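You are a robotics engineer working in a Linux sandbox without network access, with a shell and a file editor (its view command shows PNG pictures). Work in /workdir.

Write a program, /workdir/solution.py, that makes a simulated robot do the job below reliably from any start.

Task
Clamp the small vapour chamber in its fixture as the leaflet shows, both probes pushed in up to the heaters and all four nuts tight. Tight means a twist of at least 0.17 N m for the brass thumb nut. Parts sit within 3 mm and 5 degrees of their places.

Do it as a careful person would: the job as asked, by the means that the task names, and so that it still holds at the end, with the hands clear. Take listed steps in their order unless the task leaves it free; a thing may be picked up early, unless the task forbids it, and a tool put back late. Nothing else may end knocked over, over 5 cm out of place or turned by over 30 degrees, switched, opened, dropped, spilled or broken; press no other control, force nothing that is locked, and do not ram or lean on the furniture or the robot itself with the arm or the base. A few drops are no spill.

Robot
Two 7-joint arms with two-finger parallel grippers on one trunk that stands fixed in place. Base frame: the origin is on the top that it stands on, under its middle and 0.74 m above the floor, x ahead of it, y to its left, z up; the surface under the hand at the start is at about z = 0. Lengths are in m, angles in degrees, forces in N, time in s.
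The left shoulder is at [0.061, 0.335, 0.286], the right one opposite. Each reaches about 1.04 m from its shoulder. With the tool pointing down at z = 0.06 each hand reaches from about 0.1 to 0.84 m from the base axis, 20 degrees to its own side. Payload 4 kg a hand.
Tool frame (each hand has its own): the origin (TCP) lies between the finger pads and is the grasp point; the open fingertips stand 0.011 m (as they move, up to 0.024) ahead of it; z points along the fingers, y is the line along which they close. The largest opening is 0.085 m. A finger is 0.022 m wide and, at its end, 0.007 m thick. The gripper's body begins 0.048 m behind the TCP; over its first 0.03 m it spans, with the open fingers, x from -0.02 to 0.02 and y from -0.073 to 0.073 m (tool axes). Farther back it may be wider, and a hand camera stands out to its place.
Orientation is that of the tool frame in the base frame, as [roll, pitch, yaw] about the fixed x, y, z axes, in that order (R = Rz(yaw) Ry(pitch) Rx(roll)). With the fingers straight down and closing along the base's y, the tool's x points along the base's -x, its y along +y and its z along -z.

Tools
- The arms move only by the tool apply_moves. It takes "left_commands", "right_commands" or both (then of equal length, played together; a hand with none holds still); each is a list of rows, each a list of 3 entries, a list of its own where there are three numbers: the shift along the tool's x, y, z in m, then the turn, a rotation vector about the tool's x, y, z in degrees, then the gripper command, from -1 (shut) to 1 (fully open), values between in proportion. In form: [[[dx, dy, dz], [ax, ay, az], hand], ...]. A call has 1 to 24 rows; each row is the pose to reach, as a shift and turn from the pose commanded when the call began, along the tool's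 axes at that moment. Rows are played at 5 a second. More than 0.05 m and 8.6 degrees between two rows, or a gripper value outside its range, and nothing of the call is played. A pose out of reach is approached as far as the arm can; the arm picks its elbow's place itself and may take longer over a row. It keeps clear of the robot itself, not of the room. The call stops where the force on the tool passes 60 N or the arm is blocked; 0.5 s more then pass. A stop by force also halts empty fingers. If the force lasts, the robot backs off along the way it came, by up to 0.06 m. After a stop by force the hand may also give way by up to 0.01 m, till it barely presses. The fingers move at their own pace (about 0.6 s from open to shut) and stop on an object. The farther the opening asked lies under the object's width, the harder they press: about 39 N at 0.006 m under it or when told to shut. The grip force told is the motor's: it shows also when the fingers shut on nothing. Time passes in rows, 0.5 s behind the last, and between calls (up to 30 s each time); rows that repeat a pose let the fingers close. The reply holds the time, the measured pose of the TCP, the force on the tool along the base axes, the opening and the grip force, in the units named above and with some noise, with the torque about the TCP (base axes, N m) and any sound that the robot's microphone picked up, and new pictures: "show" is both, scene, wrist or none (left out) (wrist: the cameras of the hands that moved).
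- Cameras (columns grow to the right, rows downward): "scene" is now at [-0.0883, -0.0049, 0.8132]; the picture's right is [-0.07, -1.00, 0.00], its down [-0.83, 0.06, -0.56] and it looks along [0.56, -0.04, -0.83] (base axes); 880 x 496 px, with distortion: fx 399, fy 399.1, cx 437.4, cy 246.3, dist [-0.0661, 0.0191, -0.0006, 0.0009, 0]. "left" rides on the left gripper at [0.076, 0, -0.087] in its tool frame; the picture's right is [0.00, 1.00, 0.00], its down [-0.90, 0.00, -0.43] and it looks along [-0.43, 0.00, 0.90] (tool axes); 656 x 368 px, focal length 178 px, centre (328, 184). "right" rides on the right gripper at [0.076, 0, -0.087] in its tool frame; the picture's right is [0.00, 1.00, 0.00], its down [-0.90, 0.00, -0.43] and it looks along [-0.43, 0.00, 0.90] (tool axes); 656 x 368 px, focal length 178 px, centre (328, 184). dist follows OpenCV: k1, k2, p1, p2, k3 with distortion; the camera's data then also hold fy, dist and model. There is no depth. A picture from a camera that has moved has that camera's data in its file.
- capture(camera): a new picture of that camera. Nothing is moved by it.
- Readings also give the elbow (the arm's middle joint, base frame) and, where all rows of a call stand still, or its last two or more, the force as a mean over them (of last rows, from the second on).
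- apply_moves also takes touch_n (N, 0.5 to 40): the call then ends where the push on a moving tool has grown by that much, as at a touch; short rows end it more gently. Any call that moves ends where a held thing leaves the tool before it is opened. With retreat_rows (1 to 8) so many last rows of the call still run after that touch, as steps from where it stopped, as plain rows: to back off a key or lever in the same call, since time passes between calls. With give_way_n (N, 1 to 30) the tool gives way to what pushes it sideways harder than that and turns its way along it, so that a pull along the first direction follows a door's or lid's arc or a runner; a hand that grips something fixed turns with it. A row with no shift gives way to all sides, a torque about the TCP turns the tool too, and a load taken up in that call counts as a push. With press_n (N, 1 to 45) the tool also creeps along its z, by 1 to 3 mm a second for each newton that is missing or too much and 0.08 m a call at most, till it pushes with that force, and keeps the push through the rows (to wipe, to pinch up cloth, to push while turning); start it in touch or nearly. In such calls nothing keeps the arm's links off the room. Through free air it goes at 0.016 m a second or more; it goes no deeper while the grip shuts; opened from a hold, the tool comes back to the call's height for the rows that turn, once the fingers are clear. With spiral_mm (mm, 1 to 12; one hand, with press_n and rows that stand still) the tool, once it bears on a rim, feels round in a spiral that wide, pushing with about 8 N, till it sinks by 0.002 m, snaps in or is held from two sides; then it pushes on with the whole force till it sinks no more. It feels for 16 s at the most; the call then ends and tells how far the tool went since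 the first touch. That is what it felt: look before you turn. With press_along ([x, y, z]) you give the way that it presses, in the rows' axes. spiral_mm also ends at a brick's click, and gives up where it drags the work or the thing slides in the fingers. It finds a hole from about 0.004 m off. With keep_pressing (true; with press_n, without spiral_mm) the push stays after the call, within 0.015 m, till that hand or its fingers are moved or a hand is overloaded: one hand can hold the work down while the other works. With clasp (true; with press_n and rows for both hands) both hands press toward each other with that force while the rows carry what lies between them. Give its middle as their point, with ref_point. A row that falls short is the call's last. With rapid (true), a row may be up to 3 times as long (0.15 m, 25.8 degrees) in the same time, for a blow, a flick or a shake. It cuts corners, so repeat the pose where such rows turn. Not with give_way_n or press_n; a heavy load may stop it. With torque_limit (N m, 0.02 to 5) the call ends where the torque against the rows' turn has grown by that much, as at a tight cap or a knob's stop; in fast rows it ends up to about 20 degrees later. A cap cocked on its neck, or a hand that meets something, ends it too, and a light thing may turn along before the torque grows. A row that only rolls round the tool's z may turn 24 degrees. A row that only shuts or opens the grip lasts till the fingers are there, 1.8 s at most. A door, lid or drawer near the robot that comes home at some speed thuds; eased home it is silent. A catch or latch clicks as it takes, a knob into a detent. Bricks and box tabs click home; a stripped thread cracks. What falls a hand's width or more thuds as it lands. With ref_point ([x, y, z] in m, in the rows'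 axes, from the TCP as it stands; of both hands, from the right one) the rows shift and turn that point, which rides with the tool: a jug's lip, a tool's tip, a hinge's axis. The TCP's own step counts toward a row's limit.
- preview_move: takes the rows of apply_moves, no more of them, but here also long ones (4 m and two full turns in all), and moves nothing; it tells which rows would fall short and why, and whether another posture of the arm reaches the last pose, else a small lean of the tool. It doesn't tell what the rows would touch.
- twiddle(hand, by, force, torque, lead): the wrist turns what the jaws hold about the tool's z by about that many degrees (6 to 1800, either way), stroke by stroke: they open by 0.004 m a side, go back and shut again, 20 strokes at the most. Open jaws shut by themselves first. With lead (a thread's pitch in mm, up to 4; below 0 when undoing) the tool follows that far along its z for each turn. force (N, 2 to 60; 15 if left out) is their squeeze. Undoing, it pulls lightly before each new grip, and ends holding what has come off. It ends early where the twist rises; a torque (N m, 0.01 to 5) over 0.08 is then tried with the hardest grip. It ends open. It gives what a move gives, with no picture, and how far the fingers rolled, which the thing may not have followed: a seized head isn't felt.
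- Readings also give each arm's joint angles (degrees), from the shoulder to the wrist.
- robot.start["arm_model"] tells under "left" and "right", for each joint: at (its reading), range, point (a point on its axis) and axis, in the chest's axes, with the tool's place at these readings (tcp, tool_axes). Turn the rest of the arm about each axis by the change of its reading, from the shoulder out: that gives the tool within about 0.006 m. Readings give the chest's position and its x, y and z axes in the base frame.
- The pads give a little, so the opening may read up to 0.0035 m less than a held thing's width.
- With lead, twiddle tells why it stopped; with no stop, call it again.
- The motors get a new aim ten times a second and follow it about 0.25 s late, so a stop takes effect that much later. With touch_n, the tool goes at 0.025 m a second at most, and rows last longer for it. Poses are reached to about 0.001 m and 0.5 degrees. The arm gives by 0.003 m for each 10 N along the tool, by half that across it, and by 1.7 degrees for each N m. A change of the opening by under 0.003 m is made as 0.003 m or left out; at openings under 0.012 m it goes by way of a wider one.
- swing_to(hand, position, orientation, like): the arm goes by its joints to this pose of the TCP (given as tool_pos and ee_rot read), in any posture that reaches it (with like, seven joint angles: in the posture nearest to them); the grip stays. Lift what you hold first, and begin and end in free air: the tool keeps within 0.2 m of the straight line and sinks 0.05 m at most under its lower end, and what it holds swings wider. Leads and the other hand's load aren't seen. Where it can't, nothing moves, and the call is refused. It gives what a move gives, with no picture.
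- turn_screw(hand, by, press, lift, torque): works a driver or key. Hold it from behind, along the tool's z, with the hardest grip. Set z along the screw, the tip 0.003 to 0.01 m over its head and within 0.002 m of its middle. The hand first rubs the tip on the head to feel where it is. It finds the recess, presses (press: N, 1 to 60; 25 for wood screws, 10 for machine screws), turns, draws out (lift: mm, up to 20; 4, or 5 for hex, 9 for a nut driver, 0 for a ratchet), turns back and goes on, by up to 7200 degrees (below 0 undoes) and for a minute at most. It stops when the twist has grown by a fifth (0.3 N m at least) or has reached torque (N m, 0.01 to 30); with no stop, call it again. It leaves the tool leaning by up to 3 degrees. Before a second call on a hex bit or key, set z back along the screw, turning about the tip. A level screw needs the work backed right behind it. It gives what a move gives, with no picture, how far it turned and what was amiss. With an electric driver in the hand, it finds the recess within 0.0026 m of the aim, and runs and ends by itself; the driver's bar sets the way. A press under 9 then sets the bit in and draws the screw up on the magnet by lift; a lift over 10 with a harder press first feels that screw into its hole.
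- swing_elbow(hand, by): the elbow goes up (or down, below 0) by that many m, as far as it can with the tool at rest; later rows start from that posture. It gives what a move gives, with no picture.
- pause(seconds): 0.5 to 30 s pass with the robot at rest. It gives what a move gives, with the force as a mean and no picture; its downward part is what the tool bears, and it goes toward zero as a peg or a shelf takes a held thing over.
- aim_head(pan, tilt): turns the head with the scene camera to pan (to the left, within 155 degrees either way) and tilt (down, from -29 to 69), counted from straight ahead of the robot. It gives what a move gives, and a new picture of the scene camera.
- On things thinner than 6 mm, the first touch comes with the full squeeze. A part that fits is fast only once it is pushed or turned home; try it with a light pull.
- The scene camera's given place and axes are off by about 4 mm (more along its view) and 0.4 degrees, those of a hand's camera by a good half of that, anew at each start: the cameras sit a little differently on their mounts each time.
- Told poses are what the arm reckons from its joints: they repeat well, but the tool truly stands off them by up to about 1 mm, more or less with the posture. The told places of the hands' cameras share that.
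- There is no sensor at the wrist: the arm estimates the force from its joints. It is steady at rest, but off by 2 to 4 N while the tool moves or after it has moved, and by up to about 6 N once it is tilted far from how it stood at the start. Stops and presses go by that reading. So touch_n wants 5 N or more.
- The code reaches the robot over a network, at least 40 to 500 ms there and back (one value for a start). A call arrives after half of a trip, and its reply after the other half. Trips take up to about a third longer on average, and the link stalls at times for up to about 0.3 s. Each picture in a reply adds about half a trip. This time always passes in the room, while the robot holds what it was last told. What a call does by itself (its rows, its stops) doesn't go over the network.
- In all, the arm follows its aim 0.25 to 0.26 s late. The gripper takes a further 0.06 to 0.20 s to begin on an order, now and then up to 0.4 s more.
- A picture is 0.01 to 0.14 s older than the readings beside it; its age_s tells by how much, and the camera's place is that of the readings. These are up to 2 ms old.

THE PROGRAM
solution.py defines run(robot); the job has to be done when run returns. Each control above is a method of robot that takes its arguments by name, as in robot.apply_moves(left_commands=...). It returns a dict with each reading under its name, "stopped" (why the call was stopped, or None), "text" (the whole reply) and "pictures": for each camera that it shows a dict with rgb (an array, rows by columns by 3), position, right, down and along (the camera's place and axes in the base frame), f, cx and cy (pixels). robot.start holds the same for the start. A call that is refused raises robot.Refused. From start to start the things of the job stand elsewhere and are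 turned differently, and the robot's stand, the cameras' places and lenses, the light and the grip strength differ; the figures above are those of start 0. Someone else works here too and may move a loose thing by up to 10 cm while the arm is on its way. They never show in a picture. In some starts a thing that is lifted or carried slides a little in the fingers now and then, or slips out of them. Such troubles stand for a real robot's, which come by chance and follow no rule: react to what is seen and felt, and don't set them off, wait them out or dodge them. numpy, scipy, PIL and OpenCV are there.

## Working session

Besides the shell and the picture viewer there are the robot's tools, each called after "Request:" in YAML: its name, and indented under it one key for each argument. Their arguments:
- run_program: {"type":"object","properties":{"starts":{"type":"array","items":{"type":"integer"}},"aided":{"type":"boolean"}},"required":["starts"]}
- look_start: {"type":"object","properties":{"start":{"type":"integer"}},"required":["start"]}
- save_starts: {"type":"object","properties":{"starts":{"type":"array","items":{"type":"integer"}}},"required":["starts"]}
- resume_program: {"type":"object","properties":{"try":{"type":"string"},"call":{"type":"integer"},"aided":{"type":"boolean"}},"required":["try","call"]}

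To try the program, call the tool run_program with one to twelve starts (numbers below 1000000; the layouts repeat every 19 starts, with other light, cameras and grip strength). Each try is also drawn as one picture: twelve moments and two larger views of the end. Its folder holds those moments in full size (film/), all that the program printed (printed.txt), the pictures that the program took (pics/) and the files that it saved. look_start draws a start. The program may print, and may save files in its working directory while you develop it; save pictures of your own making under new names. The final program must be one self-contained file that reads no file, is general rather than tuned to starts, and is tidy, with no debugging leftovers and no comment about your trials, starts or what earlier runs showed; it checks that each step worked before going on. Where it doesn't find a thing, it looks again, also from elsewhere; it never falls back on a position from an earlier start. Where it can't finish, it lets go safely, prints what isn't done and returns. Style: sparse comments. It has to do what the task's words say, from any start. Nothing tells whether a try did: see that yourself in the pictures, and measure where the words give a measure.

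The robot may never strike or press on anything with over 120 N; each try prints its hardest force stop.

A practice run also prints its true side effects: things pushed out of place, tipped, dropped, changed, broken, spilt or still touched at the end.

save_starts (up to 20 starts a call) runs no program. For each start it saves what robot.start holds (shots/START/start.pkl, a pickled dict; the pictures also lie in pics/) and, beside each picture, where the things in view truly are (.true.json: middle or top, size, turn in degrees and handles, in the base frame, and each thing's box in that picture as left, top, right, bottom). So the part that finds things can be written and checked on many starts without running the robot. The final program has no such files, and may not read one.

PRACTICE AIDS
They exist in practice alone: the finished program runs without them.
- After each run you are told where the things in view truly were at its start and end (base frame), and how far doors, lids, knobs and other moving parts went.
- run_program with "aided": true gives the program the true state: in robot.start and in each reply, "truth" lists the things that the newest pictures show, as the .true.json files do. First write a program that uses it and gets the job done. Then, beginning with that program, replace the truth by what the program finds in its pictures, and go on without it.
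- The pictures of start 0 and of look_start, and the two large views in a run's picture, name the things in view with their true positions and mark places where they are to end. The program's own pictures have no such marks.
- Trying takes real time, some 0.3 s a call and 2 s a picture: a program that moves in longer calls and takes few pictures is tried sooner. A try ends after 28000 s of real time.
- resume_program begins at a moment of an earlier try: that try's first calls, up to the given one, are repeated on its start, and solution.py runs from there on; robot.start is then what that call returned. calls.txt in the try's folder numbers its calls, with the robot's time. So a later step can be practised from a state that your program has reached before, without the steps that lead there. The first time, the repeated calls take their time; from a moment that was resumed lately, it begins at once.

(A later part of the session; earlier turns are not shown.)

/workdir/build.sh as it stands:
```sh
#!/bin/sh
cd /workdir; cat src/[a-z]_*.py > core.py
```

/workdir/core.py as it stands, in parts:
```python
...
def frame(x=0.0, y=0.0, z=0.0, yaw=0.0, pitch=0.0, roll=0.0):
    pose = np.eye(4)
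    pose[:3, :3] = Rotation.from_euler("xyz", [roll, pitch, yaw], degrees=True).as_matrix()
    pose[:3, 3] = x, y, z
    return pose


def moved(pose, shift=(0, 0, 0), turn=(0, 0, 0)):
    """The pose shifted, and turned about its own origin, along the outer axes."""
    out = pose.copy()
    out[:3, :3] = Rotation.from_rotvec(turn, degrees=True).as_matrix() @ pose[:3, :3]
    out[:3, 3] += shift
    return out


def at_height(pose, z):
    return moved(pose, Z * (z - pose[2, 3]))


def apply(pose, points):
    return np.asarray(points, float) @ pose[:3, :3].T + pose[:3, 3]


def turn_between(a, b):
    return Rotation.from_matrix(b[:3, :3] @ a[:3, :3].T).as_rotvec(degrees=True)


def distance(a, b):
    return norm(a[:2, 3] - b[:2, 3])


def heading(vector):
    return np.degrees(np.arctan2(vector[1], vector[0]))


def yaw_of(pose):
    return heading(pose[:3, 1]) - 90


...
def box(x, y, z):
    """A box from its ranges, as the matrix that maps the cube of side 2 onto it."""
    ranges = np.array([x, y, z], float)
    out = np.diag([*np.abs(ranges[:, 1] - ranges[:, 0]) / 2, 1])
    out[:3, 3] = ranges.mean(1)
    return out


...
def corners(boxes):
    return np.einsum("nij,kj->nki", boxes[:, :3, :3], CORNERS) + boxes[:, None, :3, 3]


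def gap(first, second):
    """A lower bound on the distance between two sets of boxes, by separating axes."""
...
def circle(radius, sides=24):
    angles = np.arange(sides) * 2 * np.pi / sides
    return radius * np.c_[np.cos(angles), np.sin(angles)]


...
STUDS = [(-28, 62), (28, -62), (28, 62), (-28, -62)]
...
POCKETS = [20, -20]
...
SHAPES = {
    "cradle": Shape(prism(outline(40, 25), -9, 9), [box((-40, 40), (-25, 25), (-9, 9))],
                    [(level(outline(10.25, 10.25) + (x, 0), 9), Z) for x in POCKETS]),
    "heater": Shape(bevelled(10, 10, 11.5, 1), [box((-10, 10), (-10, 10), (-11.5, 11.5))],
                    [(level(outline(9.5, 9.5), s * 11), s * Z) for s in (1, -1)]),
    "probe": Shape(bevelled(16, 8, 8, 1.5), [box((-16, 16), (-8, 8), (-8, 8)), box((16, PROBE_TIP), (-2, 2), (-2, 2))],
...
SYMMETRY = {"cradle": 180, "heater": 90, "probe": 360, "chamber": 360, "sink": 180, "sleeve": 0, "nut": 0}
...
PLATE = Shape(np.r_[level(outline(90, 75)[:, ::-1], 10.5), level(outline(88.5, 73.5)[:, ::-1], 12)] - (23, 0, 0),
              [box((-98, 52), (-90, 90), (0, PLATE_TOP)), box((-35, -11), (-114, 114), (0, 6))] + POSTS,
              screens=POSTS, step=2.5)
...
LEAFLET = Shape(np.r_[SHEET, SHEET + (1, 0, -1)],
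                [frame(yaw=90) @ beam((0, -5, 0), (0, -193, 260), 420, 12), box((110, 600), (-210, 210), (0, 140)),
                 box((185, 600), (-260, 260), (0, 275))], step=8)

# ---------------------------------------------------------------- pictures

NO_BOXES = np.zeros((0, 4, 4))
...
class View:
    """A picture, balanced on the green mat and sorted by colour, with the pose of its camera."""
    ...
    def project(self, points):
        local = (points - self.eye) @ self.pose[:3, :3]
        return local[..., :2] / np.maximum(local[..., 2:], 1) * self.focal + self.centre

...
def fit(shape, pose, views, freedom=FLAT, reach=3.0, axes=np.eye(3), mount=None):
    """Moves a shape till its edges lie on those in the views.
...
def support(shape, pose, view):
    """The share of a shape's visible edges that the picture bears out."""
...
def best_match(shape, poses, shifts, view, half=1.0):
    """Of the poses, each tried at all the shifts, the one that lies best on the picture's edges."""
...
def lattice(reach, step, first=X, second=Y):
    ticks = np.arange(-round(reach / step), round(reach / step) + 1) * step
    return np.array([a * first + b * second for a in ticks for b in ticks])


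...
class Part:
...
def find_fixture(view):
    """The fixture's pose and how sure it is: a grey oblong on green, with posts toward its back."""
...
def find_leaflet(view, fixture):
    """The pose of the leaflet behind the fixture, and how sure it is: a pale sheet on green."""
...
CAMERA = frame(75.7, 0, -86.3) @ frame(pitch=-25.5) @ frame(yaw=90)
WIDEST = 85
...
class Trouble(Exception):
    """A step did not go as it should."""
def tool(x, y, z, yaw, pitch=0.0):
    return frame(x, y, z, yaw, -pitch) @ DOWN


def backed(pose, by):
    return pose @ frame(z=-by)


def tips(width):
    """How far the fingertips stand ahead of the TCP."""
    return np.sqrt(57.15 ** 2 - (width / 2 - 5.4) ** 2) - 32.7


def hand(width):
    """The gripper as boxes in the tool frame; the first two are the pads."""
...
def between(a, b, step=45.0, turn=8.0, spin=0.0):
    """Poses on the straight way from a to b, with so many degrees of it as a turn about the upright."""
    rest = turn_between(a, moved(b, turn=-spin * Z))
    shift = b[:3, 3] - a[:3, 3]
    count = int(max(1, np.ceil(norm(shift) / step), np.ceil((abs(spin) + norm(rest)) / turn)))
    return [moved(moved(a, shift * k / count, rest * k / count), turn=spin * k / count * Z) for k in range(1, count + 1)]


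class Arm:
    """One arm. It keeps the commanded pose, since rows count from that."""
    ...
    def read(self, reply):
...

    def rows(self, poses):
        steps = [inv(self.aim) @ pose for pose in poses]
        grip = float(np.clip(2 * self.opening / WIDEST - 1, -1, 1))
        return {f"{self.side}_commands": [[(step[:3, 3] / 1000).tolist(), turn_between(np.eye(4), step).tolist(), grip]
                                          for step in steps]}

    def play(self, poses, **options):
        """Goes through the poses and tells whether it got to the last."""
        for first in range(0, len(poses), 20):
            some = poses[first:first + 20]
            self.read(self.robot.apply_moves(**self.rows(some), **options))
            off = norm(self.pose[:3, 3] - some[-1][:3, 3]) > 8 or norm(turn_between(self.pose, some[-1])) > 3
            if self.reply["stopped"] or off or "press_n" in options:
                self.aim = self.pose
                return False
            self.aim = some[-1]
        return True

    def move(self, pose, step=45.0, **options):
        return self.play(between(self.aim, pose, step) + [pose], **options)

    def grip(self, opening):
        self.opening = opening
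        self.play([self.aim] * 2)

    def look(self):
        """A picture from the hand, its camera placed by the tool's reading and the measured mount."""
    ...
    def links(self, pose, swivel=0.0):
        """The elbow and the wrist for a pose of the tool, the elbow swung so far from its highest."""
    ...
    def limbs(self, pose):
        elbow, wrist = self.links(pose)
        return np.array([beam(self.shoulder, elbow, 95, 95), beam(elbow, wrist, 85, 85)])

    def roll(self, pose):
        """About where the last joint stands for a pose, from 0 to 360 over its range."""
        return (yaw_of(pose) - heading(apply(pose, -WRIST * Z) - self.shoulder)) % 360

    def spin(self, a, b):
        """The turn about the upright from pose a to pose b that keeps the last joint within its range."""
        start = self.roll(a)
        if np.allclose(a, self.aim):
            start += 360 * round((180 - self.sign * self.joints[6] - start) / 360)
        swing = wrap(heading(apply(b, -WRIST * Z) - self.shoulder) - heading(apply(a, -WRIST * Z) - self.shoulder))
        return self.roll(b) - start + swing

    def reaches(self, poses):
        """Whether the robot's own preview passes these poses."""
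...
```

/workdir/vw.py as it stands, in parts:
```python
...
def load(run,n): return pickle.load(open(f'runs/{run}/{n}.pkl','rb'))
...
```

View /workdir/tmp/a.png

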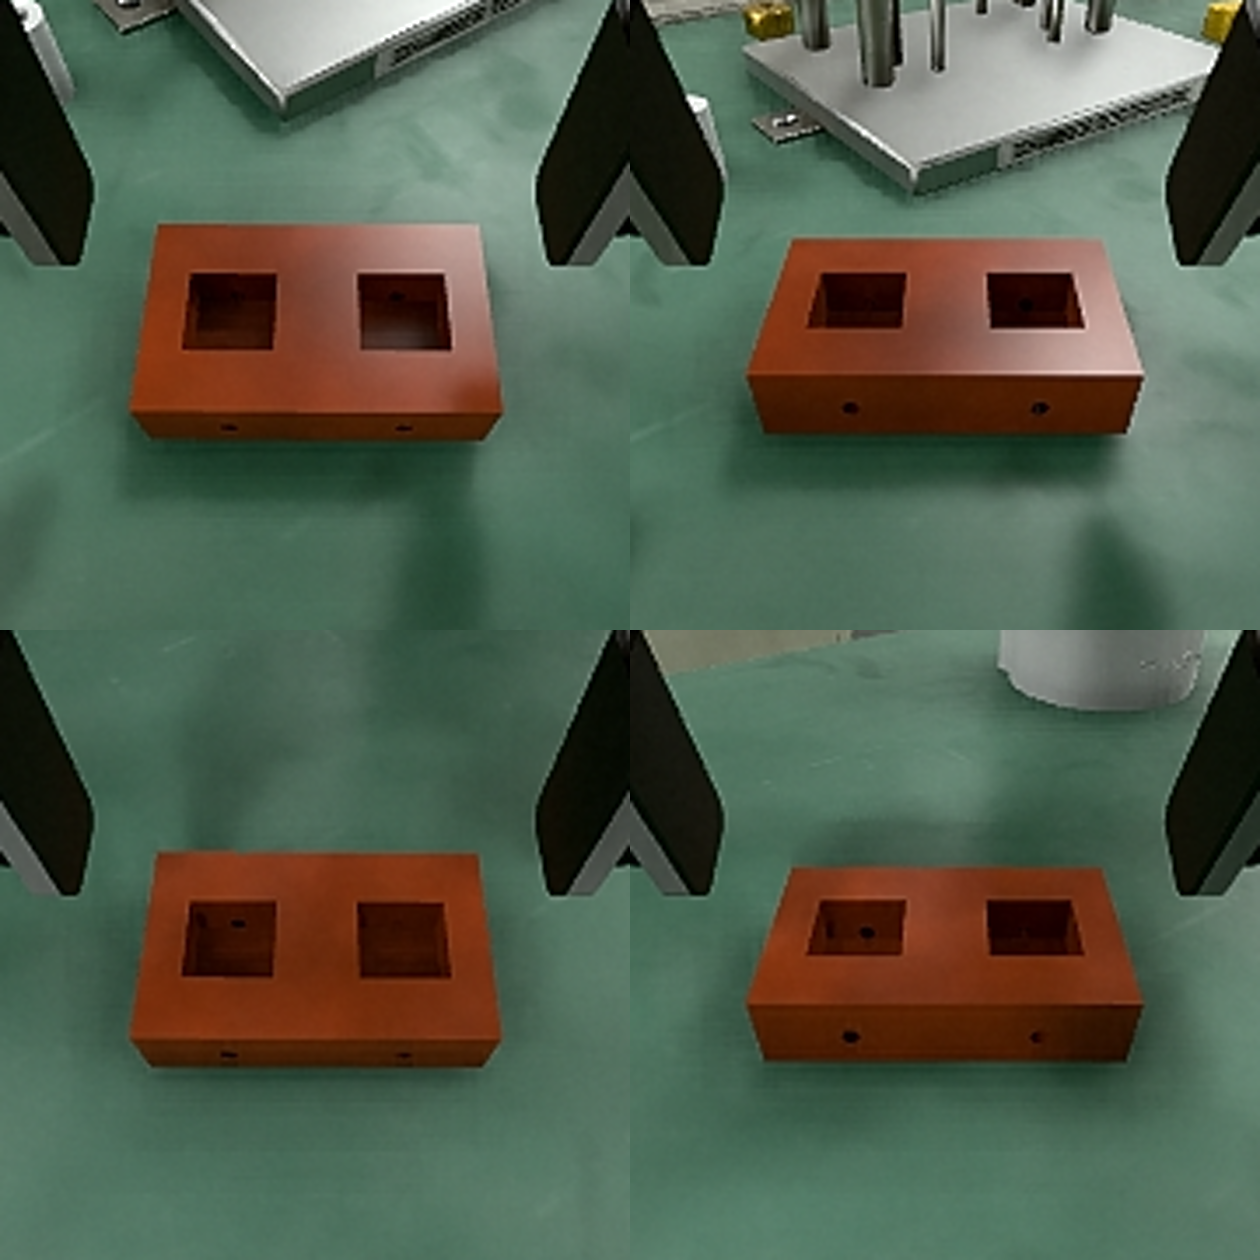

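```bash
cd /workdir
cat > src/d_plan.py <<'EOF'


# ---------------------------------------------------------------- planning

# How a part is held: the hand's yaw on it, where the fingertips go, and the width between them.
GRIPS = {
    "cradle": [(0, (0, 0, -4), 50), (90, (0, 0, -4), 80)],
    "heater": [(0, (x, 0, 4.5), 20) for x in (0, 2.5, -2.5)],
    "probe": [(180, (0, 0, -5), 16), (0, (0, 0, -5), 16)],
    "chamber": [(0, (0, 0, -1.8), 50), (180, (0, 0, -1.8), 50), (90, (0, -2.5, -1.8), 80), (-90, (0, -2.5, -1.8), 80)],
    "sink": [(0, (0, 0, 10), 49), (90, (0, 0, 10), 76)],
    "sleeve": [(0, (0, 0, 1), 16)],
    "nut": [(0, (0, 0, -3), 25)],
}


class Grasp:
    """A way to hold a part: offset is the tool's pose in the part's frame."""

    def __init__(self, yaw, spot, width, pitch=0.0):
        self.width, self.pitch = width, pitch
        self.opening = min(WIDEST, width + 10)
        self.release = min(WIDEST, width + 5)
        rise = 11 * abs(np.sin(np.radians(pitch)))
        self.offset = backed(tool(*(spot + rise * Z), yaw, pitch), tips(width))


def twins(kind, pose):
    """The poses in which a part looks the same."""
    return [pose @ frame(yaw=a) for a in range(0, 360, SYMMETRY[kind] or 15)]


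def clearance(arm, pose, opening, room, load=NO_BOXES):
    """The room left around the hand, its load and the arm's links."""
    boxes = pose @ hand(opening)
    return min(gap(np.r_[boxes, pose @ load], room), corners(boxes[4:])[..., 2].min(), gap(arm.limbs(pose), room) - 10)


def strain(arm, pose, opening, room):
    """The cost of working at a pose and coming there along the tool; infinite where that is not possible."""
    slack = min(arm.slack(pose), arm.slack(backed(pose, 50)))
    if slack < 0:
        return np.inf
    free = min(clearance(arm, backed(pose, by), opening, room) for by in (0, 25, 50))
    if free < 0.3:
        return np.inf
    return 12 / (free + 1) + 60 / (slack + 10) + max(0.0, abs(arm.roll(pose) - 180) - 130) / 25


def routes(arm, goal, room):
    """Ways through free air from where the arm is to the goal, the plainest first."""
    start = arm.aim
    hub = arm.shoulder + (300, -arm.sign * 200, 0)
    for height, by_hub in itertools.product((0, 130, 200, 280, 360), (False, True)):
        if height == 0 and by_hub:
            continue
        first, last = (at_height(p, max(height, p[2, 3])) for p in (start, goal))
        stops = [first] + by_hub * [tool(*hub[:2], max(height, 160), yaw_of(p)) for p in (start, goal)] + [last]
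        poses = between(start, first) if height > start[2, 3] + 1 else []
        for a, b in zip(stops, stops[1:]):
            poses += between(a, b, spin=arm.spin(a, b, start))
        poses += between(last, goal) if height > goal[2, 3] + 1 else []
        ends = [clearance(arm, p, arm.opening, room, arm.load) for p in (start, goal)]
        if all(arm.slack(p) > min(0, arm.slack(start)) - 5 and clearance(arm, p, arm.opening, room, arm.load)
               > min([20] + [e + 0.3 * distance(p, q) - 1 for e, q in zip(ends, (start, goal))])
               for a, b in zip([start] + poses, poses) for p in between(a, b, 23, 9)):
            yield poses
EOF
python - <<'EOF'
p='/workdir/src/c_motion.py'; s=open(p).read()
s=s.replace('''    def spin(self, a, b):
        """The turn about the upright from pose a to pose b that keeps the last joint within its range."""
        start = self.roll(a)
        if np.allclose(a, self.aim):
''','''    def spin(self, a, b, start=None):
        """The turn about the upright from pose a to pose b that keeps the last joint within its range."""
        start = self.roll(a)
        if distance(a, self.aim) < 1:
''')
s=s.replace('''    def grip(self, opening):''','''    def settle(self, pose, within=0.25):
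        """Goes to a pose and works off what the joints' friction leaves of the way."""
        self.move(pose, 20)
        for _ in range(4):
            off = (pose - self.pose)[:3, 3]
            if norm(off * (1, 1, 0.6)) < within:
                break
            self.play([moved(self.aim, 0.6 * off)])

    def grip(self, opening):''')
open(p,'w').write(s)
EOF
cat > tmp/ex5.py <<'EOF'


import pickle, time
np.set_printoptions(precision=2, suppress=True, linewidth=200)
LOG = []
def keep(tag, arm, view, **more):
    LOG.append(dict(tag=tag, side=arm.side, told=view.told, pose=view.pose, tool=view.tool, width=arm.width, mount=arm.mount, **more))
    pickle.dump(LOG, open('log.pkl', 'wb'))
def rel(a, b):
    d = inv(a) @ b
    return np.r_[d[:3, 3], turn_between(np.eye(4), d)]
def from_truth(reply):
    out = []
    for t in reply['truth']:
        n = t['name'].split()[-1]; P = frame(*np.array(t['centre']) * 1e3, t['yaw'])
        if n == 'probe': P = P @ frame(yaw=90, y=-24)
        if n == 'chamber': P = P @ frame(-7)
        if n != 'leaflet': out.append(Part(n, at_height(P, SHAPES[n].half[2] if n != 'chamber' else 2.25)))
    return out

class Job:
    def __init__(self, robot):
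        self.robot = robot
        self.arms = [Arm(robot, s) for s in ('left', 'right')]
        self.placed = []
    def room(self, *without):
        boxes = [self.fixture @ PLATE.boxes, self.leaflet @ LEAFLET.boxes, self.fixture @ box((-14, 18), (145, 249), (0, 20))[None]]
        return np.concatenate(boxes + [p.boxes for p in self.parts + self.placed if p not in without])
    def go(self, arm, goal):
        for poses in routes(arm, goal, self.room()):
            if arm.reaches(poses):
                if not arm.play(poses + [goal]): print('FELL SHORT', arm.reply['stopped'], rel(goal, arm.pose))
                return
        raise Trouble('no route')
    def park(self, arm):
        self.go(arm, tool(260, arm.sign * 520, 260, arm.sign * 180))
    def calibrate(self, arm):
        views = []
        F = self.fixture
        base = heading(F[:3, 3] - arm.shoulder)
        for yaw, back, z in ((70, 20, 300), (130, 60, 215), (180, 10, 215), (235, 60, 215), (290, 20, 215)):
            T = tool(0, 0, 0, base + yaw)
            eye = apply(F, (-23, 0, z)) + T[:3, 0] * back
            T[:3, 3] = eye - T[:3, :3] @ CAMERA[:3, 3]
            self.go(arm, T)
            views.append(arm.look()); keep('plate', arm, views[-1])
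            if len(views) == 1:
                F = fit(PLATE, best_match(PLATE, [F @ frame(yaw=a) for a in (-3, -1.5, 0, 1.5, 3)], lattice(30, 2), views[0]), views)
        F, mount = fit(PLATE, F, views, reach=6, mount=np.eye(4))
        F, mount = fit(PLATE, F, views, reach=2, mount=mount)
        arm.mount, arm.fixture, self.fixture = mount, F, F
        print(arm.side, 'fixture', rel(np.eye(4), F), 'mount', rel(np.eye(4), mount), [round(support(PLATE, F, v), 2) for v in views])
        print('  single', [rel(F, fit(PLATE, F, [v], reach=1.5))[[0, 1, 5]] for v in views])
    def plan(self, kind, seat):
        best = (np.inf,)
        for arm in self.arms:
            for g in GRIPS[kind]:
                grasp = Grasp(*g)
                room = self.room()
                places = [(strain(arm, t @ grasp.offset, grasp.release, room), t) for t in twins(kind, seat)]
                for part in self.parts:
                    if part.kind != kind: continue
                    room = self.room(part)
                    picks = [(strain(arm, t @ grasp.offset, grasp.opening, room), t) for t in twins(kind, part.pose)]
                    for (a, p), (b, q) in itertools.product(picks, places):
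                        cost = a + b + abs(arm.roll(p @ grasp.offset) - arm.roll(q @ grasp.offset)) / 200 + (arm is not self.active) * 1 + distance(p, q) / 1000
                        if cost < best[0]: best = (cost, arm, part, grasp, p, inv(self.fixture) @ q)
        return best
    def put(self, kind, seat, drop, way=Z):
        t0 = time.time()
        cost, arm, part, grasp, pose, seat = self.plan(kind, self.fixture @ seat)
        print('==', kind, arm.side, round(cost, 2), 'seat', rel(np.eye(4), seat), 'offset', grasp.offset[:3, 3], 't', round(time.time() - t0, 1))
        if arm is not self.active: self.park(self.active)
        self.active = arm
        shape = part.shape
        arm.opening = max(grasp.opening, 50)
        self.go(arm, backed(pose @ grasp.offset, 60))
        v1 = arm.look(); keep('far ' + kind, arm, v1, part=pose)
        p1 = fit(shape, pose, [v1], reach=4)
        arm.move(backed(p1 @ grasp.offset, 25))
        v2 = arm.look(); keep('near ' + kind, arm, v2, part=p1)
        p2 = fit(shape, p1, [v2], reach=2)
        print(' seen', rel(pose, p1), rel(p1, p2), support(shape, p1, v1), support(shape, p2, v2))
        arm.grip(grasp.opening)
        arm.settle(p2 @ grasp.offset, 0.4)
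        at = arm.pose
        arm.grip(0)
        print(' grip', arm.width, arm.reply[arm.side + '_finger_force'], arm.force, rel(at, arm.pose))
        held = inv(at) @ p2
        held[1, 3] = inv(grasp.offset)[1, 3]; held[:3, :3] = inv(grasp.offset)[:3, :3]
        self.parts.remove(part)
        arm.move(moved(arm.aim, 40 * Z), 20)
        v = arm.look(); keep('lifted ' + kind, arm, v, held=held)
        h1 = inv(v.tool) @ fit(shape, v.tool @ held, [v], (3, 1, 0, 0, 0, 1), 2, v.tool[:3, :3])
        print(' lifted', rel(np.eye(4), h1 @ inv(held)), support(shape, v.tool @ h1, v), arm.force, arm.width)
        arm.load = held @ shape.boxes
        target = arm.fixture @ seat
        off = arm.fixture[:3, :3] @ way
        hover = moved(target @ inv(held), off * (drop + 5))
        self.go(arm, moved(hover, 20 * Z))
        arm.move(hover, 10)
        v = arm.look(); keep('hover ' + kind, arm, v, held=held, fixture=arm.fixture)
        h2 = inv(v.tool) @ fit(shape, v.tool @ held, [v], (3, 1, 0, 0, 0, 1), 2, v.tool[:3, :3])
        v.screens = np.concatenate([v.screens, v.tool @ arm.load] + [p.boxes for p in self.placed])
        F = fit(PLATE, arm.fixture, [v], (1, 1, 0, 0, 0, 0.5), 1.5)
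        print(' hover', rel(np.eye(4), h2 @ inv(held)), 'plate', rel(arm.fixture, F), support(PLATE, F, v), arm.width)
        goal = F @ seat @ inv(held)
        arm.settle(moved(goal, off * (drop + 1.5)))
        print(' settled', rel(F @ seat, arm.pose @ held), arm.force)
        shift = (arm.aim - arm.pose)[:3, 3]
        arm.move(moved(goal, shift - 3 * off), 2, touch_n=7)
        print(' touch', rel(F @ seat, arm.pose @ held), arm.force, arm.reply['stopped'] is not None)
        v = arm.look(); keep('seated ' + kind, arm, v, held=held, fixture=F)
        self.placed.append(Part(kind, arm.pose @ held))
        arm.load = NO_BOXES
        if kind == 'nut': return arm
        arm.grip(grasp.release)
        arm.move(moved(arm.aim, 45 * Z), 10)
        v = arm.look(); keep('released ' + kind, arm, v, fixture=F)
        P = fit(shape, self.placed[-1].pose, [v], reach=2)
        print(' released', rel(F @ seat, P), support(shape, P, v))

def run(robot):
    job = Job(robot)
    v = View(robot.start['pictures']['scene'])
    job.fixture, _ = find_fixture(v); job.leaflet, _ = find_leaflet(v, job.fixture)
    job.parts = from_truth(robot.start)
    job.park(job.arms[1]); job.calibrate(job.arms[0]); job.park(job.arms[0]); job.calibrate(job.arms[1])
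    job.active = job.arms[1]
    job.put('cradle', frame(0, 0, 21, 90), 35)
    for y in POCKETS: job.put('heater', frame(0, y, 28.5), 13)
    for y in POCKETS: job.put('probe', frame(-74, y, 20.2), 15, -X)
    job.put('chamber', frame(0, 0, 42.25, -90), 8)
    job.put('sink', frame(0, 0, 47.5, 90), 45)
    for x, y in STUDS: job.put('sleeve', frame(x, y, 63.5), 39)
    x, y = STUDS[0]
    arm = job.put('nut', frame(x, y, 97), 1)
    for i in range(4):
        r = robot.twiddle(hand=arm.side, by=720, lead=1.0, torque=0.25); arm.read(r); print(r['text'])
        arm.look()
EOF
./build.sh; cat core.py tmp/ex5.py > solution.py
```

```text
(no output)
```

Request:
run_program:
  starts: [6]
  aided: true

```text
start 6: the program crashed; ended at 0 s after 0 calls; force stops 0; side effects: none; picture: runs/009_start6/film.png
truly, at the start (base frame, m): heater cradle middle [0.202, 0.136, 0.009], turned -125.0 degrees; copper heater middle [0.272, 0.401, 0.012], turned 112.0 degrees; thermocouple probe middle [0.317, -0.159, 0.008], turned 170.0 degrees; copper heater middle [0.308, 0.255, 0.012], turned -153.0 degrees; thermocouple probe middle [0.4, -0.152, 0.008], turned 15.0 degrees; small vapour chamber middle [0.451, 0.174, 0.002], turned -90.0 degrees; flanged heat sink middle [0.428, 0.361, 0.016], turned -16.0 degrees; spacer sleeve middle [0.303, -0.299, 0.013], turned -100.0 degrees; spacer sleeve middle [0.328, 0.154, 0.013], turned 135.0 degrees; spacer sleeve middle [0.213, -0.179, 0.013], turned 161.0 degrees; spacer sleeve middle [0.436, 0.013, 0.013], turned 40.0 degrees; brass thumb nut middle [0.361, -0.366, 0.009], turned 100.0 degrees; brass thumb nut middle [0.456, 0.071, 0.009], turned -77.0 degrees; brass thumb nut middle [0.496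, -0.318, 0.009], turned -21.0 degrees; brass thumb nut middle [0.206, -0.127, 0.009], turned -5.0 degrees; test stack leaflet middle [0.61, 0.022, 0.133], turned -92.0 degrees
truly, at the end (base frame, m): heater cradle middle [0.202, 0.136, 0.009], turned -125.0 degrees; copper heater middle [0.272, 0.401, 0.012], turned 112.0 degrees; thermocouple probe middle [0.317, -0.159, 0.008], turned 170.0 degrees; copper heater middle [0.308, 0.255, 0.012], turned -153.0 degrees; thermocouple probe middle [0.4, -0.152, 0.008], turned 15.0 degrees; small vapour chamber middle [0.451, 0.174, 0.002], turned -90.0 degrees; flanged heat sink middle [0.428, 0.361, 0.016], turned -16.0 degrees; spacer sleeve middle [0.303, -0.299, 0.013], turned -100.0 degrees; spacer sleeve middle [0.328, 0.154, 0.013], turned 135.0 degrees; spacer sleeve middle [0.213, -0.179, 0.013], turned 161.0 degrees; spacer sleeve middle [0.436, 0.013, 0.013], turned 40.0 degrees; brass thumb nut middle [0.361, -0.366, 0.009], turned 100.0 degrees; brass thumb nut middle [0.456, 0.071, 0.009], turned -77.0 degrees; brass thumb nut middle [0.496, -0.318, 0.009], turned -21.0 degrees; brass thumb nut middle [0.206, -0.127, 0.009], turned -5.0 degrees; test stack leaflet middle [0.61, 0.022, 0.133], turned -92.0 degrees
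Traceback (most recent call last):
  File "solution.py", line 915, in run
    job.park(job.arms[1]); job.calibrate(job.arms[0]); job.park(job.arms[0]); job.calibrate(job.arms[1])
    ~~~~~~~~^^^^^^^^^^^^^
  File "solution.py", line 823, in park
    self.go(arm, tool(260, arm.sign * 520, 260, arm.sign * 180))
    ~~~~~~~^^^^^^^^^^^^^^^^^^^^^^^^^^^^^^^^^^^^^^^^^^^^^^^^^^^^^
  File "solution.py", line 821, in go
    raise Trouble('no route')
<run_path>.Trouble: no route
```

```bash
cd /workdir && cat > tmp/t1.py <<'EOF'
import sys; sys.path.insert(0,'/workdir')
from solution import *
import json
d=pickle.load(open('/workdir/shots/6/start.pkl','rb'))
d['truth']=json.load(open('/workdir/shots/6/pics/000_scene.true.json'))['things']
class R: start=d
job=Job(R)
v = View(d['pictures']['scene'])
job.fixture, _ = find_fixture(v); job.leaflet, _ = find_leaflet(v, job.fixture)
job.parts = from_truth(d)
arm=job.arms[1]; goal=tool(260, arm.sign * 520, 260, arm.sign * 180)
print(arm.aim, job.leaflet)
for p in [arm.aim]+between(arm.aim,goal,spin=arm.spin(arm.aim,goal)): print(p[:3,3],round(yaw_of(p)),arm.slack(p),clearance(arm,p,85,job.room()))
EOF
python tmp/t1.py
```

```text
[[ -1.   -0.   -0.  453.4]
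 [ -0.    1.    0.  -74.8]
 [  0.    0.   -1.  296.1]
 [  0.    0.    0.    1. ]] [[  1.     0.04   0.   515.62]
 [ -0.04   1.     0.    20.79]
 [  0.     0.     1.     0.  ]
 [  0.     0.     0.     1.  ]]
[453.4 -74.8 296.1] 0 75.0 20.0
[444.99 -94.16 294.53] -8 75.0 20.0
[ 436.58 -113.51  292.96] -16 75.0 20.0
[ 428.17 -132.87  291.39] -23 75.0 20.0
[ 419.77 -152.23  289.82] -31 75.0 20.0
[ 411.36 -171.58  288.25] -39 75.0 20.0
[ 402.95 -190.94  286.68] -47 75.0 20.0
[ 394.54 -210.3   285.11] -55 75.0 20.0
[ 386.13 -229.65  283.54] -63 75.0 20.0
[ 377.72 -249.01  281.97] -70 75.0 20.0
[ 369.31 -268.37  280.4 ] -78 75.0 20.0
[ 360.9  -287.72  278.83] -86 75.0 20.0
[ 352.5  -307.08  277.27] -94 75.0 20.0
[ 344.09 -326.43  275.7 ] -102 75.0 20.0
[ 335.68 -345.79  274.13] -110 75.0 20.0
[ 327.27 -365.15  272.56] -117 75.0 20.0
[ 318.86 -384.5   270.99] -125 75.0 20.0
[ 310.45 -403.86  269.42] -133 75.0 20.0
[ 302.04 -423.22  267.85] -141 75.0 20.0
[ 293.63 -442.57  266.28] -149 75.0 20.0
[ 285.23 -461.93  264.71] -157 75.0 20.0
[ 276.82 -481.29  263.14] -164 75.0 20.0
[ 268.41 -500.64  261.57] -172 75.0 20.0
[ 260. -520.  260.] -180 75.0 20.0
```

```bash
cd /workdir && sed -i 's/> min(\[20\] + /> min([18] + /' src/d_plan.py && ./build.sh && cat core.py tmp/ex5.py > solution.py
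```

```text
(no output)
```

Request:
run_program:
  starts: [6]
  aided: true

```text
start 6: the program crashed; ended at 2 s after 9 calls; force stops 0; side effects: none; picture: runs/010_start6/film.png
truly, at the start (base frame, m): heater cradle middle [0.202, 0.136, 0.009], turned -125.0 degrees; copper heater middle [0.272, 0.401, 0.012], turned 112.0 degrees; thermocouple probe middle [0.317, -0.159, 0.008], turned 170.0 degrees; copper heater middle [0.308, 0.255, 0.012], turned -153.0 degrees; thermocouple probe middle [0.4, -0.152, 0.008], turned 15.0 degrees; small vapour chamber middle [0.451, 0.174, 0.002], turned -90.0 degrees; flanged heat sink middle [0.428, 0.361, 0.016], turned -16.0 degrees; spacer sleeve middle [0.303, -0.299, 0.013], turned -100.0 degrees; spacer sleeve middle [0.328, 0.154, 0.013], turned 135.0 degrees; spacer sleeve middle [0.213, -0.179, 0.013], turned 161.0 degrees; spacer sleeve middle [0.436, 0.013, 0.013], turned 40.0 degrees; brass thumb nut middle [0.361, -0.366, 0.009], turned 100.0 degrees; brass thumb nut middle [0.456, 0.071, 0.009], turned -77.0 degrees; brass thumb nut middle [0.496, -0.318, 0.009], turned -21.0 degrees; brass thumb nut middle [0.206, -0.127, 0.009], turned -5.0 degrees; test stack leaflet middle [0.61, 0.022, 0.133], turned -92.0 degrees
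truly, at the end (base frame, m): heater cradle middle [0.202, 0.136, 0.009], turned -125.0 degrees; copper heater middle [0.272, 0.401, 0.012], turned 112.0 degrees; thermocouple probe middle [0.317, -0.159, 0.008], turned 170.0 degrees; copper heater middle [0.308, 0.255, 0.012], turned -153.0 degrees; thermocouple probe middle [0.4, -0.152, 0.008], turned 15.0 degrees; small vapour chamber middle [0.451, 0.174, 0.002], turned -90.0 degrees; flanged heat sink middle [0.428, 0.361, 0.016], turned -16.0 degrees; spacer sleeve middle [0.303, -0.299, 0.013], turned -100.0 degrees; spacer sleeve middle [0.328, 0.154, 0.013], turned 135.0 degrees; spacer sleeve middle [0.213, -0.179, 0.013], turned 161.0 degrees; spacer sleeve middle [0.436, 0.013, 0.013], turned 40.0 degrees; brass thumb nut middle [0.361, -0.366, 0.009], turned 100.0 degrees; brass thumb nut middle [0.456, 0.071, 0.009], turned -77.0 degrees; brass thumb nut middle [0.496, -0.318, 0.009], turned -21.0 degrees; brass thumb nut middle [0.206, -0.127, 0.009], turned -5.0 degrees; test stack leaflet middle [0.61, 0.022, 0.133], turned -92.0 degrees
Traceback (most recent call last):
  File "solution.py", line 915, in run
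    job.park(job.arms[1]); job.calibrate(job.arms[0]); job.park(job.arms[0]); job.calibrate(job.arms[1])
    ~~~~~~~~^^^^^^^^^^^^^
  File "solution.py", line 823, in park
    self.go(arm, tool(260, arm.sign * 520, 260, arm.sign * 180))
    ~~~~~~~^^^^^^^^^^^^^^^^^^^^^^^^^^^^^^^^^^^^^^^^^^^^^^^^^^^^^
  File "solution.py", line 821, in go
    raise Trouble('no route')
<run_path>.Trouble: no route
```

```bash
cd /workdir && cat >> tmp/ex5.py <<'EOF'

def reaches(self, poses):
    for count in (24, 12, 6):
        some = poses[::-max(1, -(-len(poses) // count))][::-1]
        try:
            r = self.robot.preview_move(**self.rows(some))
            if f"{self.side} hand would fall short" in r: print('PREVIEW', len(some), self.joints, poses[-1][:3, 3], r['text'][:300])
            return f"{self.side} hand would fall short" not in r
        except self.robot.Refused as e:
            print('REFUSED', e)
    return False
Arm.reaches = reaches
EOF
cat core.py tmp/ex5.py > solution.py; cat runs/010_start6/calls.txt
```

```text
1 1.0 s preview_move
2 1.1 s preview_move
3 1.2 s preview_move
4 1.2 s preview_move
5 1.3 s preview_move
6 1.4 s preview_move
7 1.5 s preview_move
8 1.6 s preview_move
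9 1.6 s preview_move
```

Request:
run_program:
  starts: [6]
  aided: true

```text
start 6: the program crashed; ended at 2 s after 9 calls; force stops 0; side effects: none; picture: runs/011_start6/film.png
truly, at the start (base frame, m): heater cradle middle [0.202, 0.136, 0.009], turned -125.0 degrees; copper heater middle [0.272, 0.401, 0.012], turned 112.0 degrees; thermocouple probe middle [0.317, -0.159, 0.008], turned 170.0 degrees; copper heater middle [0.308, 0.255, 0.012], turned -153.0 degrees; thermocouple probe middle [0.4, -0.152, 0.008], turned 15.0 degrees; small vapour chamber middle [0.451, 0.174, 0.002], turned -90.0 degrees; flanged heat sink middle [0.428, 0.361, 0.016], turned -16.0 degrees; spacer sleeve middle [0.303, -0.299, 0.013], turned -100.0 degrees; spacer sleeve middle [0.328, 0.154, 0.013], turned 135.0 degrees; spacer sleeve middle [0.213, -0.179, 0.013], turned 161.0 degrees; spacer sleeve middle [0.436, 0.013, 0.013], turned 40.0 degrees; brass thumb nut middle [0.361, -0.366, 0.009], turned 100.0 degrees; brass thumb nut middle [0.456, 0.071, 0.009], turned -77.0 degrees; brass thumb nut middle [0.496, -0.318, 0.009], turned -21.0 degrees; brass thumb nut middle [0.206, -0.127, 0.009], turned -5.0 degrees; test stack leaflet middle [0.61, 0.022, 0.133], turned -92.0 degrees
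truly, at the end (base frame, m): heater cradle middle [0.202, 0.136, 0.009], turned -125.0 degrees; copper heater middle [0.272, 0.401, 0.012], turned 112.0 degrees; thermocouple probe middle [0.317, -0.159, 0.008], turned 170.0 degrees; copper heater middle [0.308, 0.255, 0.012], turned -153.0 degrees; thermocouple probe middle [0.4, -0.152, 0.008], turned 15.0 degrees; small vapour chamber middle [0.451, 0.174, 0.002], turned -90.0 degrees; flanged heat sink middle [0.428, 0.361, 0.016], turned -16.0 degrees; spacer sleeve middle [0.303, -0.299, 0.013], turned -100.0 degrees; spacer sleeve middle [0.328, 0.154, 0.013], turned 135.0 degrees; spacer sleeve middle [0.213, -0.179, 0.013], turned 161.0 degrees; spacer sleeve middle [0.436, 0.013, 0.013], turned 40.0 degrees; brass thumb nut middle [0.361, -0.366, 0.009], turned 100.0 degrees; brass thumb nut middle [0.456, 0.071, 0.009], turned -77.0 degrees; brass thumb nut middle [0.496, -0.318, 0.009], turned -21.0 degrees; brass thumb nut middle [0.206, -0.127, 0.009], turned -5.0 degrees; test stack leaflet middle [0.61, 0.022, 0.133], turned -92.0 degrees
 7.8  77.8 140.5] [ 260. -520.  260.] right hand would fall short: row 14, 15, 16, 17, 18, 19 (row 14: joint 6, 7 at its end (1 is at the shoulder); short by 0.002 m and 70.0 degrees; another posture of the arm reaches the last pose)
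PREVIEW 23 [ 20.5  24.  -19.   79.4   7.8  77.8 140.5] [ 260. -520.  260.] right hand would fall short: row 23 (row 23: joint 6, 7 at its end (1 is at the shoulder); short by 0.009 m and 134.0 degrees; another posture of the arm reaches the last pose)
PREVIEW 18 [ 20.5  24.  -19.   79.4   7.8  77.8 140.5] [ 260. -520.  260.] right hand would fall short: row 14, 15, 16, 17, 18 (row 14: joint 6, 7 at its end (1 is at the shoulder); short by 0.009 m and 71.0 degrees; another posture of the arm reaches the last pose)
PREVIEW 24 [ 20.5  24.  -19.   79.4   7.8  77.8 140.5] [ 260. -520.  260.] right hand would fall short: row 23, 24 (row 23: joint 6, 7 at its end (1 is at the shoulder); short by 0.009 m and 137.0 degrees; another posture of the arm reaches the last pose)
PREVIEW 18 [ 20.5  24.  -19.   79.4   7.8  77.8 140.5] [ 260. -520.  260.] right hand would fall short: row 13, 14, 15, 16, 17, 18 (row 13: joint 6, 7 at its end (1 is at the shoulder); short by 0.002 m and 77.0 degrees; another posture of the arm reaches the last pose)
PREVIEW 14 [ 20.5  24.  -19.   79.4   7.8  77.8 140.5] [ 260. -520.  260.] right hand would fall short: row 13, 14 (row 13: joint 6, 7 at its end (1 is at the shoulder); short by 0.016 m and 145.0 degrees; another posture of the arm reaches the last pose)
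PREVIEW 20 [ 20.5  24.  -19.   79.4   7.8  77.8 140.5] [ 260. -520.  260.] right hand would fall short: row 14, 15, 16, 17, 18, 19, 20 (row 14: joint 6, 7 at its end (1 is at the shoulder); short by 0.001 m and 87.0 degrees; another posture of the arm reaches the last pose)
Traceback (most recent call last):
  File "solution.py", line 915, in run
    job.park(job.arms[1]); job.calibrate(job.arms[0]); job.park(job.arms[0]); job.calibrate(job.arms[1])
    ~~~~~~~~^^^^^^^^^^^^^
  File "solution.py", line 823, in park
    self.go(arm, tool(260, arm.sign * 520, 260, arm.sign * 180))
    ~~~~~~~^^^^^^^^^^^^^^^^^^^^^^^^^^^^^^^^^^^^^^^^^^^^^^^^^^^^^
  File "solution.py", line 821, in go
    raise Trouble('no route')
<run_path>.Trouble: no route
```

```bash
cd /workdir && python - <<'EOF'
p='/workdir/src/c_motion.py'; s=open(p).read()
old=s[s.index("    def rows(self"):s.index("    def play(self")]
new='''    def rows(self, poses):
        grip = float(np.clip(2 * self.opening / WIDEST - 1, -1, 1))
        rows, turn = [], np.zeros(3)
        for step in inv(self.aim) @ np.array(poses):
            short = turn_between(np.eye(4), step)
            turn = min(short, short * (1 - 360 / max(norm(short), 1e-9)), key=lambda t: norm(t - turn))
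            rows.append([(step[:3, 3] / 1000).tolist(), turn.tolist(), grip])
        return {f"{self.side}_commands": rows}

'''
open(p,'w').write(s.replace(old,new))
EOF
./build.sh; cat core.py tmp/ex5.py > solution.py
```

```text
(no output)
```

Request:
run_program:
  starts: [6]
  aided: true

```text
start 6: the program crashed; ended at 99 s after 91 calls; force stops 0; side effects: none; picture: runs/012_start6/film.png
truly, at the start (base frame, m): heater cradle middle [0.202, 0.136, 0.009], turned -125.0 degrees; copper heater middle [0.272, 0.401, 0.012], turned 112.0 degrees; thermocouple probe middle [0.317, -0.159, 0.008], turned 170.0 degrees; copper heater middle [0.308, 0.255, 0.012], turned -153.0 degrees; thermocouple probe middle [0.4, -0.152, 0.008], turned 15.0 degrees; small vapour chamber middle [0.451, 0.174, 0.002], turned -90.0 degrees; flanged heat sink middle [0.428, 0.361, 0.016], turned -16.0 degrees; spacer sleeve middle [0.303, -0.299, 0.013], turned -100.0 degrees; spacer sleeve middle [0.328, 0.154, 0.013], turned 135.0 degrees; spacer sleeve middle [0.213, -0.179, 0.013], turned 161.0 degrees; spacer sleeve middle [0.436, 0.013, 0.013], turned 40.0 degrees; brass thumb nut middle [0.361, -0.366, 0.009], turned 100.0 degrees; brass thumb nut middle [0.456, 0.071, 0.009], turned -77.0 degrees; brass thumb nut middle [0.496, -0.318, 0.009], turned -21.0 degrees; brass thumb nut middle [0.206, -0.127, 0.009], turned -5.0 degrees; test stack leaflet middle [0.61, 0.022, 0.133], turned -92.0 degrees
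truly, at the end (base frame, m): heater cradle middle [0.369, 0.011, 0.021], turned -90.0 degrees; copper heater middle [0.272, 0.401, 0.012], turned 112.0 degrees; thermocouple probe middle [0.317, -0.159, 0.008], turned 170.0 degrees; copper heater middle [0.369, 0.031, 0.03], turned 180.0 degrees; thermocouple probe middle [0.4, -0.152, 0.008], turned 15.0 degrees; small vapour chamber middle [0.451, 0.174, 0.002], turned -90.0 degrees; flanged heat sink middle [0.428, 0.361, 0.016], turned -16.0 degrees; spacer sleeve middle [0.303, -0.299, 0.013], turned -100.0 degrees; spacer sleeve middle [0.328, 0.154, 0.013], turned 135.0 degrees; spacer sleeve middle [0.213, -0.179, 0.013], turned 161.0 degrees; spacer sleeve middle [0.436, 0.013, 0.013], turned 40.0 degrees; brass thumb nut middle [0.361, -0.366, 0.009], turned 100.0 degrees; brass thumb nut middle [0.456, 0.071, 0.009], turned -77.0 degrees; brass thumb nut middle [0.496, -0.318, 0.009], turned -21.0 degrees; brass thumb nut middle [0.206, -0.127, 0.009], turned -5.0 degrees; test stack leaflet middle [0.61, 0.022, 0.133], turned -92.0 degrees
unt [-4.03 -0.13 -3.37  0.08  0.25 -0.04] [0.93, 0.87, 0.88, 0.82, 0.9]
  single [array([-0.03, -0.09,  0.11]), array([0.02, 0.09, 0.05]), array([0.01, 0.07, 0.1 ]), array([-0.5 , -0.05, -0.07]), array([ 0.11,  0.1 , -0.08])]
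right fixture [369.2   11.04   0.     0.     0.    -0.1 ] mount [-2.33 -1.6   2.3  -0.33  0.14  0.2 ] [0.85, 0.84, 0.82, 0.89, 0.83]
  single [array([-0.18,  0.06,  0.17]), array([-0.1 ,  0.14, -0.04]), array([ 0.32,  0.04, -0.15]), array([ 0.13, -0.09,  0.02]), array([-0.25, -0.04,  0.02])]
== cradle right 4.21 seat [  0.   0.  21.  -0.  -0. -90.] offset [ 0.    0.   16.98] t 0.0
 seen [-0.17 -0.9   0.    0.    0.   -0.32] [-0.05 -0.08  0.    0.    0.   -0.06] 0.8734176246609235 0.7763275215107832
 grip 50.0 41.3 [ 0.5 -2.  -1.1] [-0.47  0.21 -0.   -0.1  -0.    0.  ]
 lifted [ 0.07 -0.58  0.   -0.   -0.   -0.11] 0.6617512266030297 [-1.  -2.6 -1.5] 50.0
 hover [ 0.01 -0.6   0.   -0.    0.   -0.14] plate [-0.42  0.2   0.    0.    0.   -0.02] 0.9605634937597645 50.0
 settled [-0.07 -0.28 36.    0.    0.    0.02] [-0.2 -1.7 -0.3]
 touch [-0.38  0.95  0.2   0.1   0.    0.12] [ 1.  -3.4  2.6] False
 released [-0.49  0.4   0.2   0.1   0.    0.19] 0.8476586027934604
== heater right 5.4 seat [  0.   20.   28.5  -0.   -0.  -90. ] offset [ 2.5   0.   28.76] t 0.1
 seen [-1.22 -0.39  0.    0.    0.   -0.82] [0.26 0.21 0.   0.   0.   0.32] 0.8335266385210925 0.8167368101139877
 grip 20.1 41.9 [ 0.7 -1.6 -0.1] [ 0.  0.  0.  0.  0. -0.]
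 lifted [-0.43 -0.59  0.    0.   -0.   -0.11] 0.7814561376925141 [ 0.6 -0.9 -1.6] 20.1
 hover [-0.46 -0.85 -0.   -0.    0.    0.56] plate [-0.62  0.35  0.    0.    0.   -0.07] 0.8842662117548133 20.1
 settled [ 0.07  0.07 14.39  0.   -0.2   0.07] [ 0.2 -2.2 -1.4]
 touch [-0.08  0.17  1.2   0.   -0.1   0.07] [ 1.  -1.6  0.4] True
 released [ 0.11 -0.44  1.2   0.   -0.1   0.88] 0.6919286396429426
Traceback (most recent call last):
  File "solution.py", line 921, in run
    for y in POCKETS: job.put('heater', frame(0, y, 28.5), 13)
                      ~~~~~~~^^^^^^^^^^^^^^^^^^^^^^^^^^^^^^^^^
  File "solution.py", line 861, in put
    cost, arm, part, grasp, pose, seat = self.plan(kind, self.fixture @ seat)
    ^^^^^^^^^^^^^^^^^^^^^^^^^^^^^^^^^^
ValueError: not enough values to unpack (expected 6, got 1)
```

```bash
cd /workdir && head -5 runs/012_start6/printed.txt; cat > dv.py <<'EOF'
import sys; sys.path.insert(0,'/workdir')
from core import *
import pickle,json,glob,os
np.set_printoptions(precision=2,suppress=True,linewidth=200)
def rel(a, b):
    d = inv(a) @ b
    return np.r_[d[:3, 3], turn_between(np.eye(4), d)]
def picture(f):
    p=json.load(open(f[:-4]+'.json')); p['rgb']=cv2.imread(f)[...,::-1].copy(); return p
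def logs(run):
    run=glob.glob(f'/workdir/runs/{run}*')[0]
    L=pickle.load(open(run+'/log.pkl','rb'))
    fs=sorted(f for f in glob.glob(run+'/pics/*.png') if not os.path.basename(f).startswith('000_') and 'scene' not in f)
    fs.sort(key=lambda f:int(os.path.basename(f).split('_')[0]))
    pos=np.array([json.load(open(f[:-4]+'.json'))['position'] for f in fs])*1e3; k=0
    for e in L:
        while norm(pos[k]-e['told'][:3,3])>3: k+=1
        e['file']=fs[k]; k+=1
    return L
def view(e):
    p=picture(e['file']); v=View(p,e['tool']@hand(e['width'])[:7]); v.told,v.pose,v.tool,v.rgb=e['told'],e['pose'],e['tool'],p['rgb']; return v
def show(v,centre,r=60,s=5,marks=(),gamma=1.,flip=True,ry=None):
    ry=ry or r
    u0,v0=np.round(v.project(np.array([centre],float))[0]).astype(int)-(r,ry)
    im=cv2.warpAffine(np.ascontiguousarray(v.rgb[...,::-1]),np.array([[s,0,-u0*s],[0,s,-v0*s]],float),(2*r*s,2*ry*s),flags=cv2.INTER_CUBIC)
    im=(255*(im/255.)**gamma).astype(np.uint8)
    for k,pts in enumerate(marks):
        for p in (v.project(np.array(pts,float))-(u0,v0))*s: cv2.circle(im,tuple(np.round(p).astype(int)),1,[(255,255,0),(0,0,255),(255,0,255),(0,255,255)][k%4],-1)
    return np.ascontiguousarray(im[::-1,::-1]) if flip else im
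def grid(ims,n):
    h=max(i.shape[0] for i in ims); w=max(i.shape[1] for i in ims)
    ims=[np.pad(i,((0,h-i.shape[0]),(0,w-i.shape[1]),(0,0))) for i in ims]
    while len(ims)%n: ims.append(ims[0]*0)
    return np.vstack([np.hstack(ims[k:k+n]) for k in range(0,len(ims),n)])
def save(ims,n=2,name='a'): cv2.imwrite(f'/workdir/tmp/{name}.png',grid(ims,n))
def wire(boxes,n=14):
    C=corners(boxes); out=[]
    for c in C:
        for i in range(8):
            for b in (1,2,4):
                if not i&b: out+=list(np.linspace(c[i],c[i|b],n))
    return np.array(out)
EOF
python - <<'EOF'
from dv import *
L=logs('012')
print([(k,e['tag'],e['side'],round(e['width'],1)) for k,e in enumerate(L)])
ims=[]
for k in (6,10,16,18):
    e=L[k]; v=view(e); v.pose=v.told@L[-1]['mount']
    ims.append(show(v,apply(v.tool,(0,0,-8)),105,6,[wire(v.tool@hand(e['width'])[:2],20)],gamma=.55,ry=45))
save(ims[:3],1)
EOF
```

```text
left fixture [370.04  11.47   0.     0.     0.     0.33] mount [-4.03 -0.13 -3.37  0.08  0.25 -0.04] [0.93, 0.87, 0.88, 0.82, 0.9]
  single [array([-0.03, -0.09,  0.11]), array([0.02, 0.09, 0.05]), array([0.01, 0.07, 0.1 ]), array([-0.5 , -0.05, -0.07]), array([ 0.11,  0.1 , -0.08])]
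right fixture [369.2   11.04   0.     0.     0.    -0.1 ] mount [-2.33 -1.6   2.3  -0.33  0.14  0.2 ] [0.85, 0.84, 0.82, 0.89, 0.83]
  single [array([-0.18,  0.06,  0.17]), array([-0.1 ,  0.14, -0.04]), array([ 0.32,  0.04, -0.15]), array([ 0.13, -0.09,  0.02]), array([-0.25, -0.04,  0.02])]
== cradle right 4.21 seat [  0.   0.  21.  -0.  -0. -90.] offset [ 0.    0.   16.98] t 0.0
[(0, 'plate', 'left', 85.2), (1, 'plate', 'left', 85.2), (2, 'plate', 'left', 85.2), (3, 'plate', 'left', 85.2), (4, 'plate', 'left', 85.2), (5, 'plate', 'right', 85.2), (6, 'plate', 'right', 85.2), (7, 'plate', 'right', 85.2), (8, 'plate', 'right', 85.2), (9, 'plate', 'right', 85.2), (10, 'far cradle', 'right', 60.4), (11, 'near cradle', 'right', 60.0), (12, 'lifted cradle', 'right', 50.0), (13, 'hover cradle', 'right', 50.0), (14, 'seated cradle', 'right', 50.0), (15, 'released cradle', 'right', 55.6), (16, 'far heater', 'right', 50.8), (17, 'near heater', 'right', 50.8), (18, 'lifted heater', 'right', 20.1), (19, 'hover heater', 'right', 20.1), (20, 'seated heater', 'right', 20.1), (21, 'released heater', 'right', 24.8)]
```

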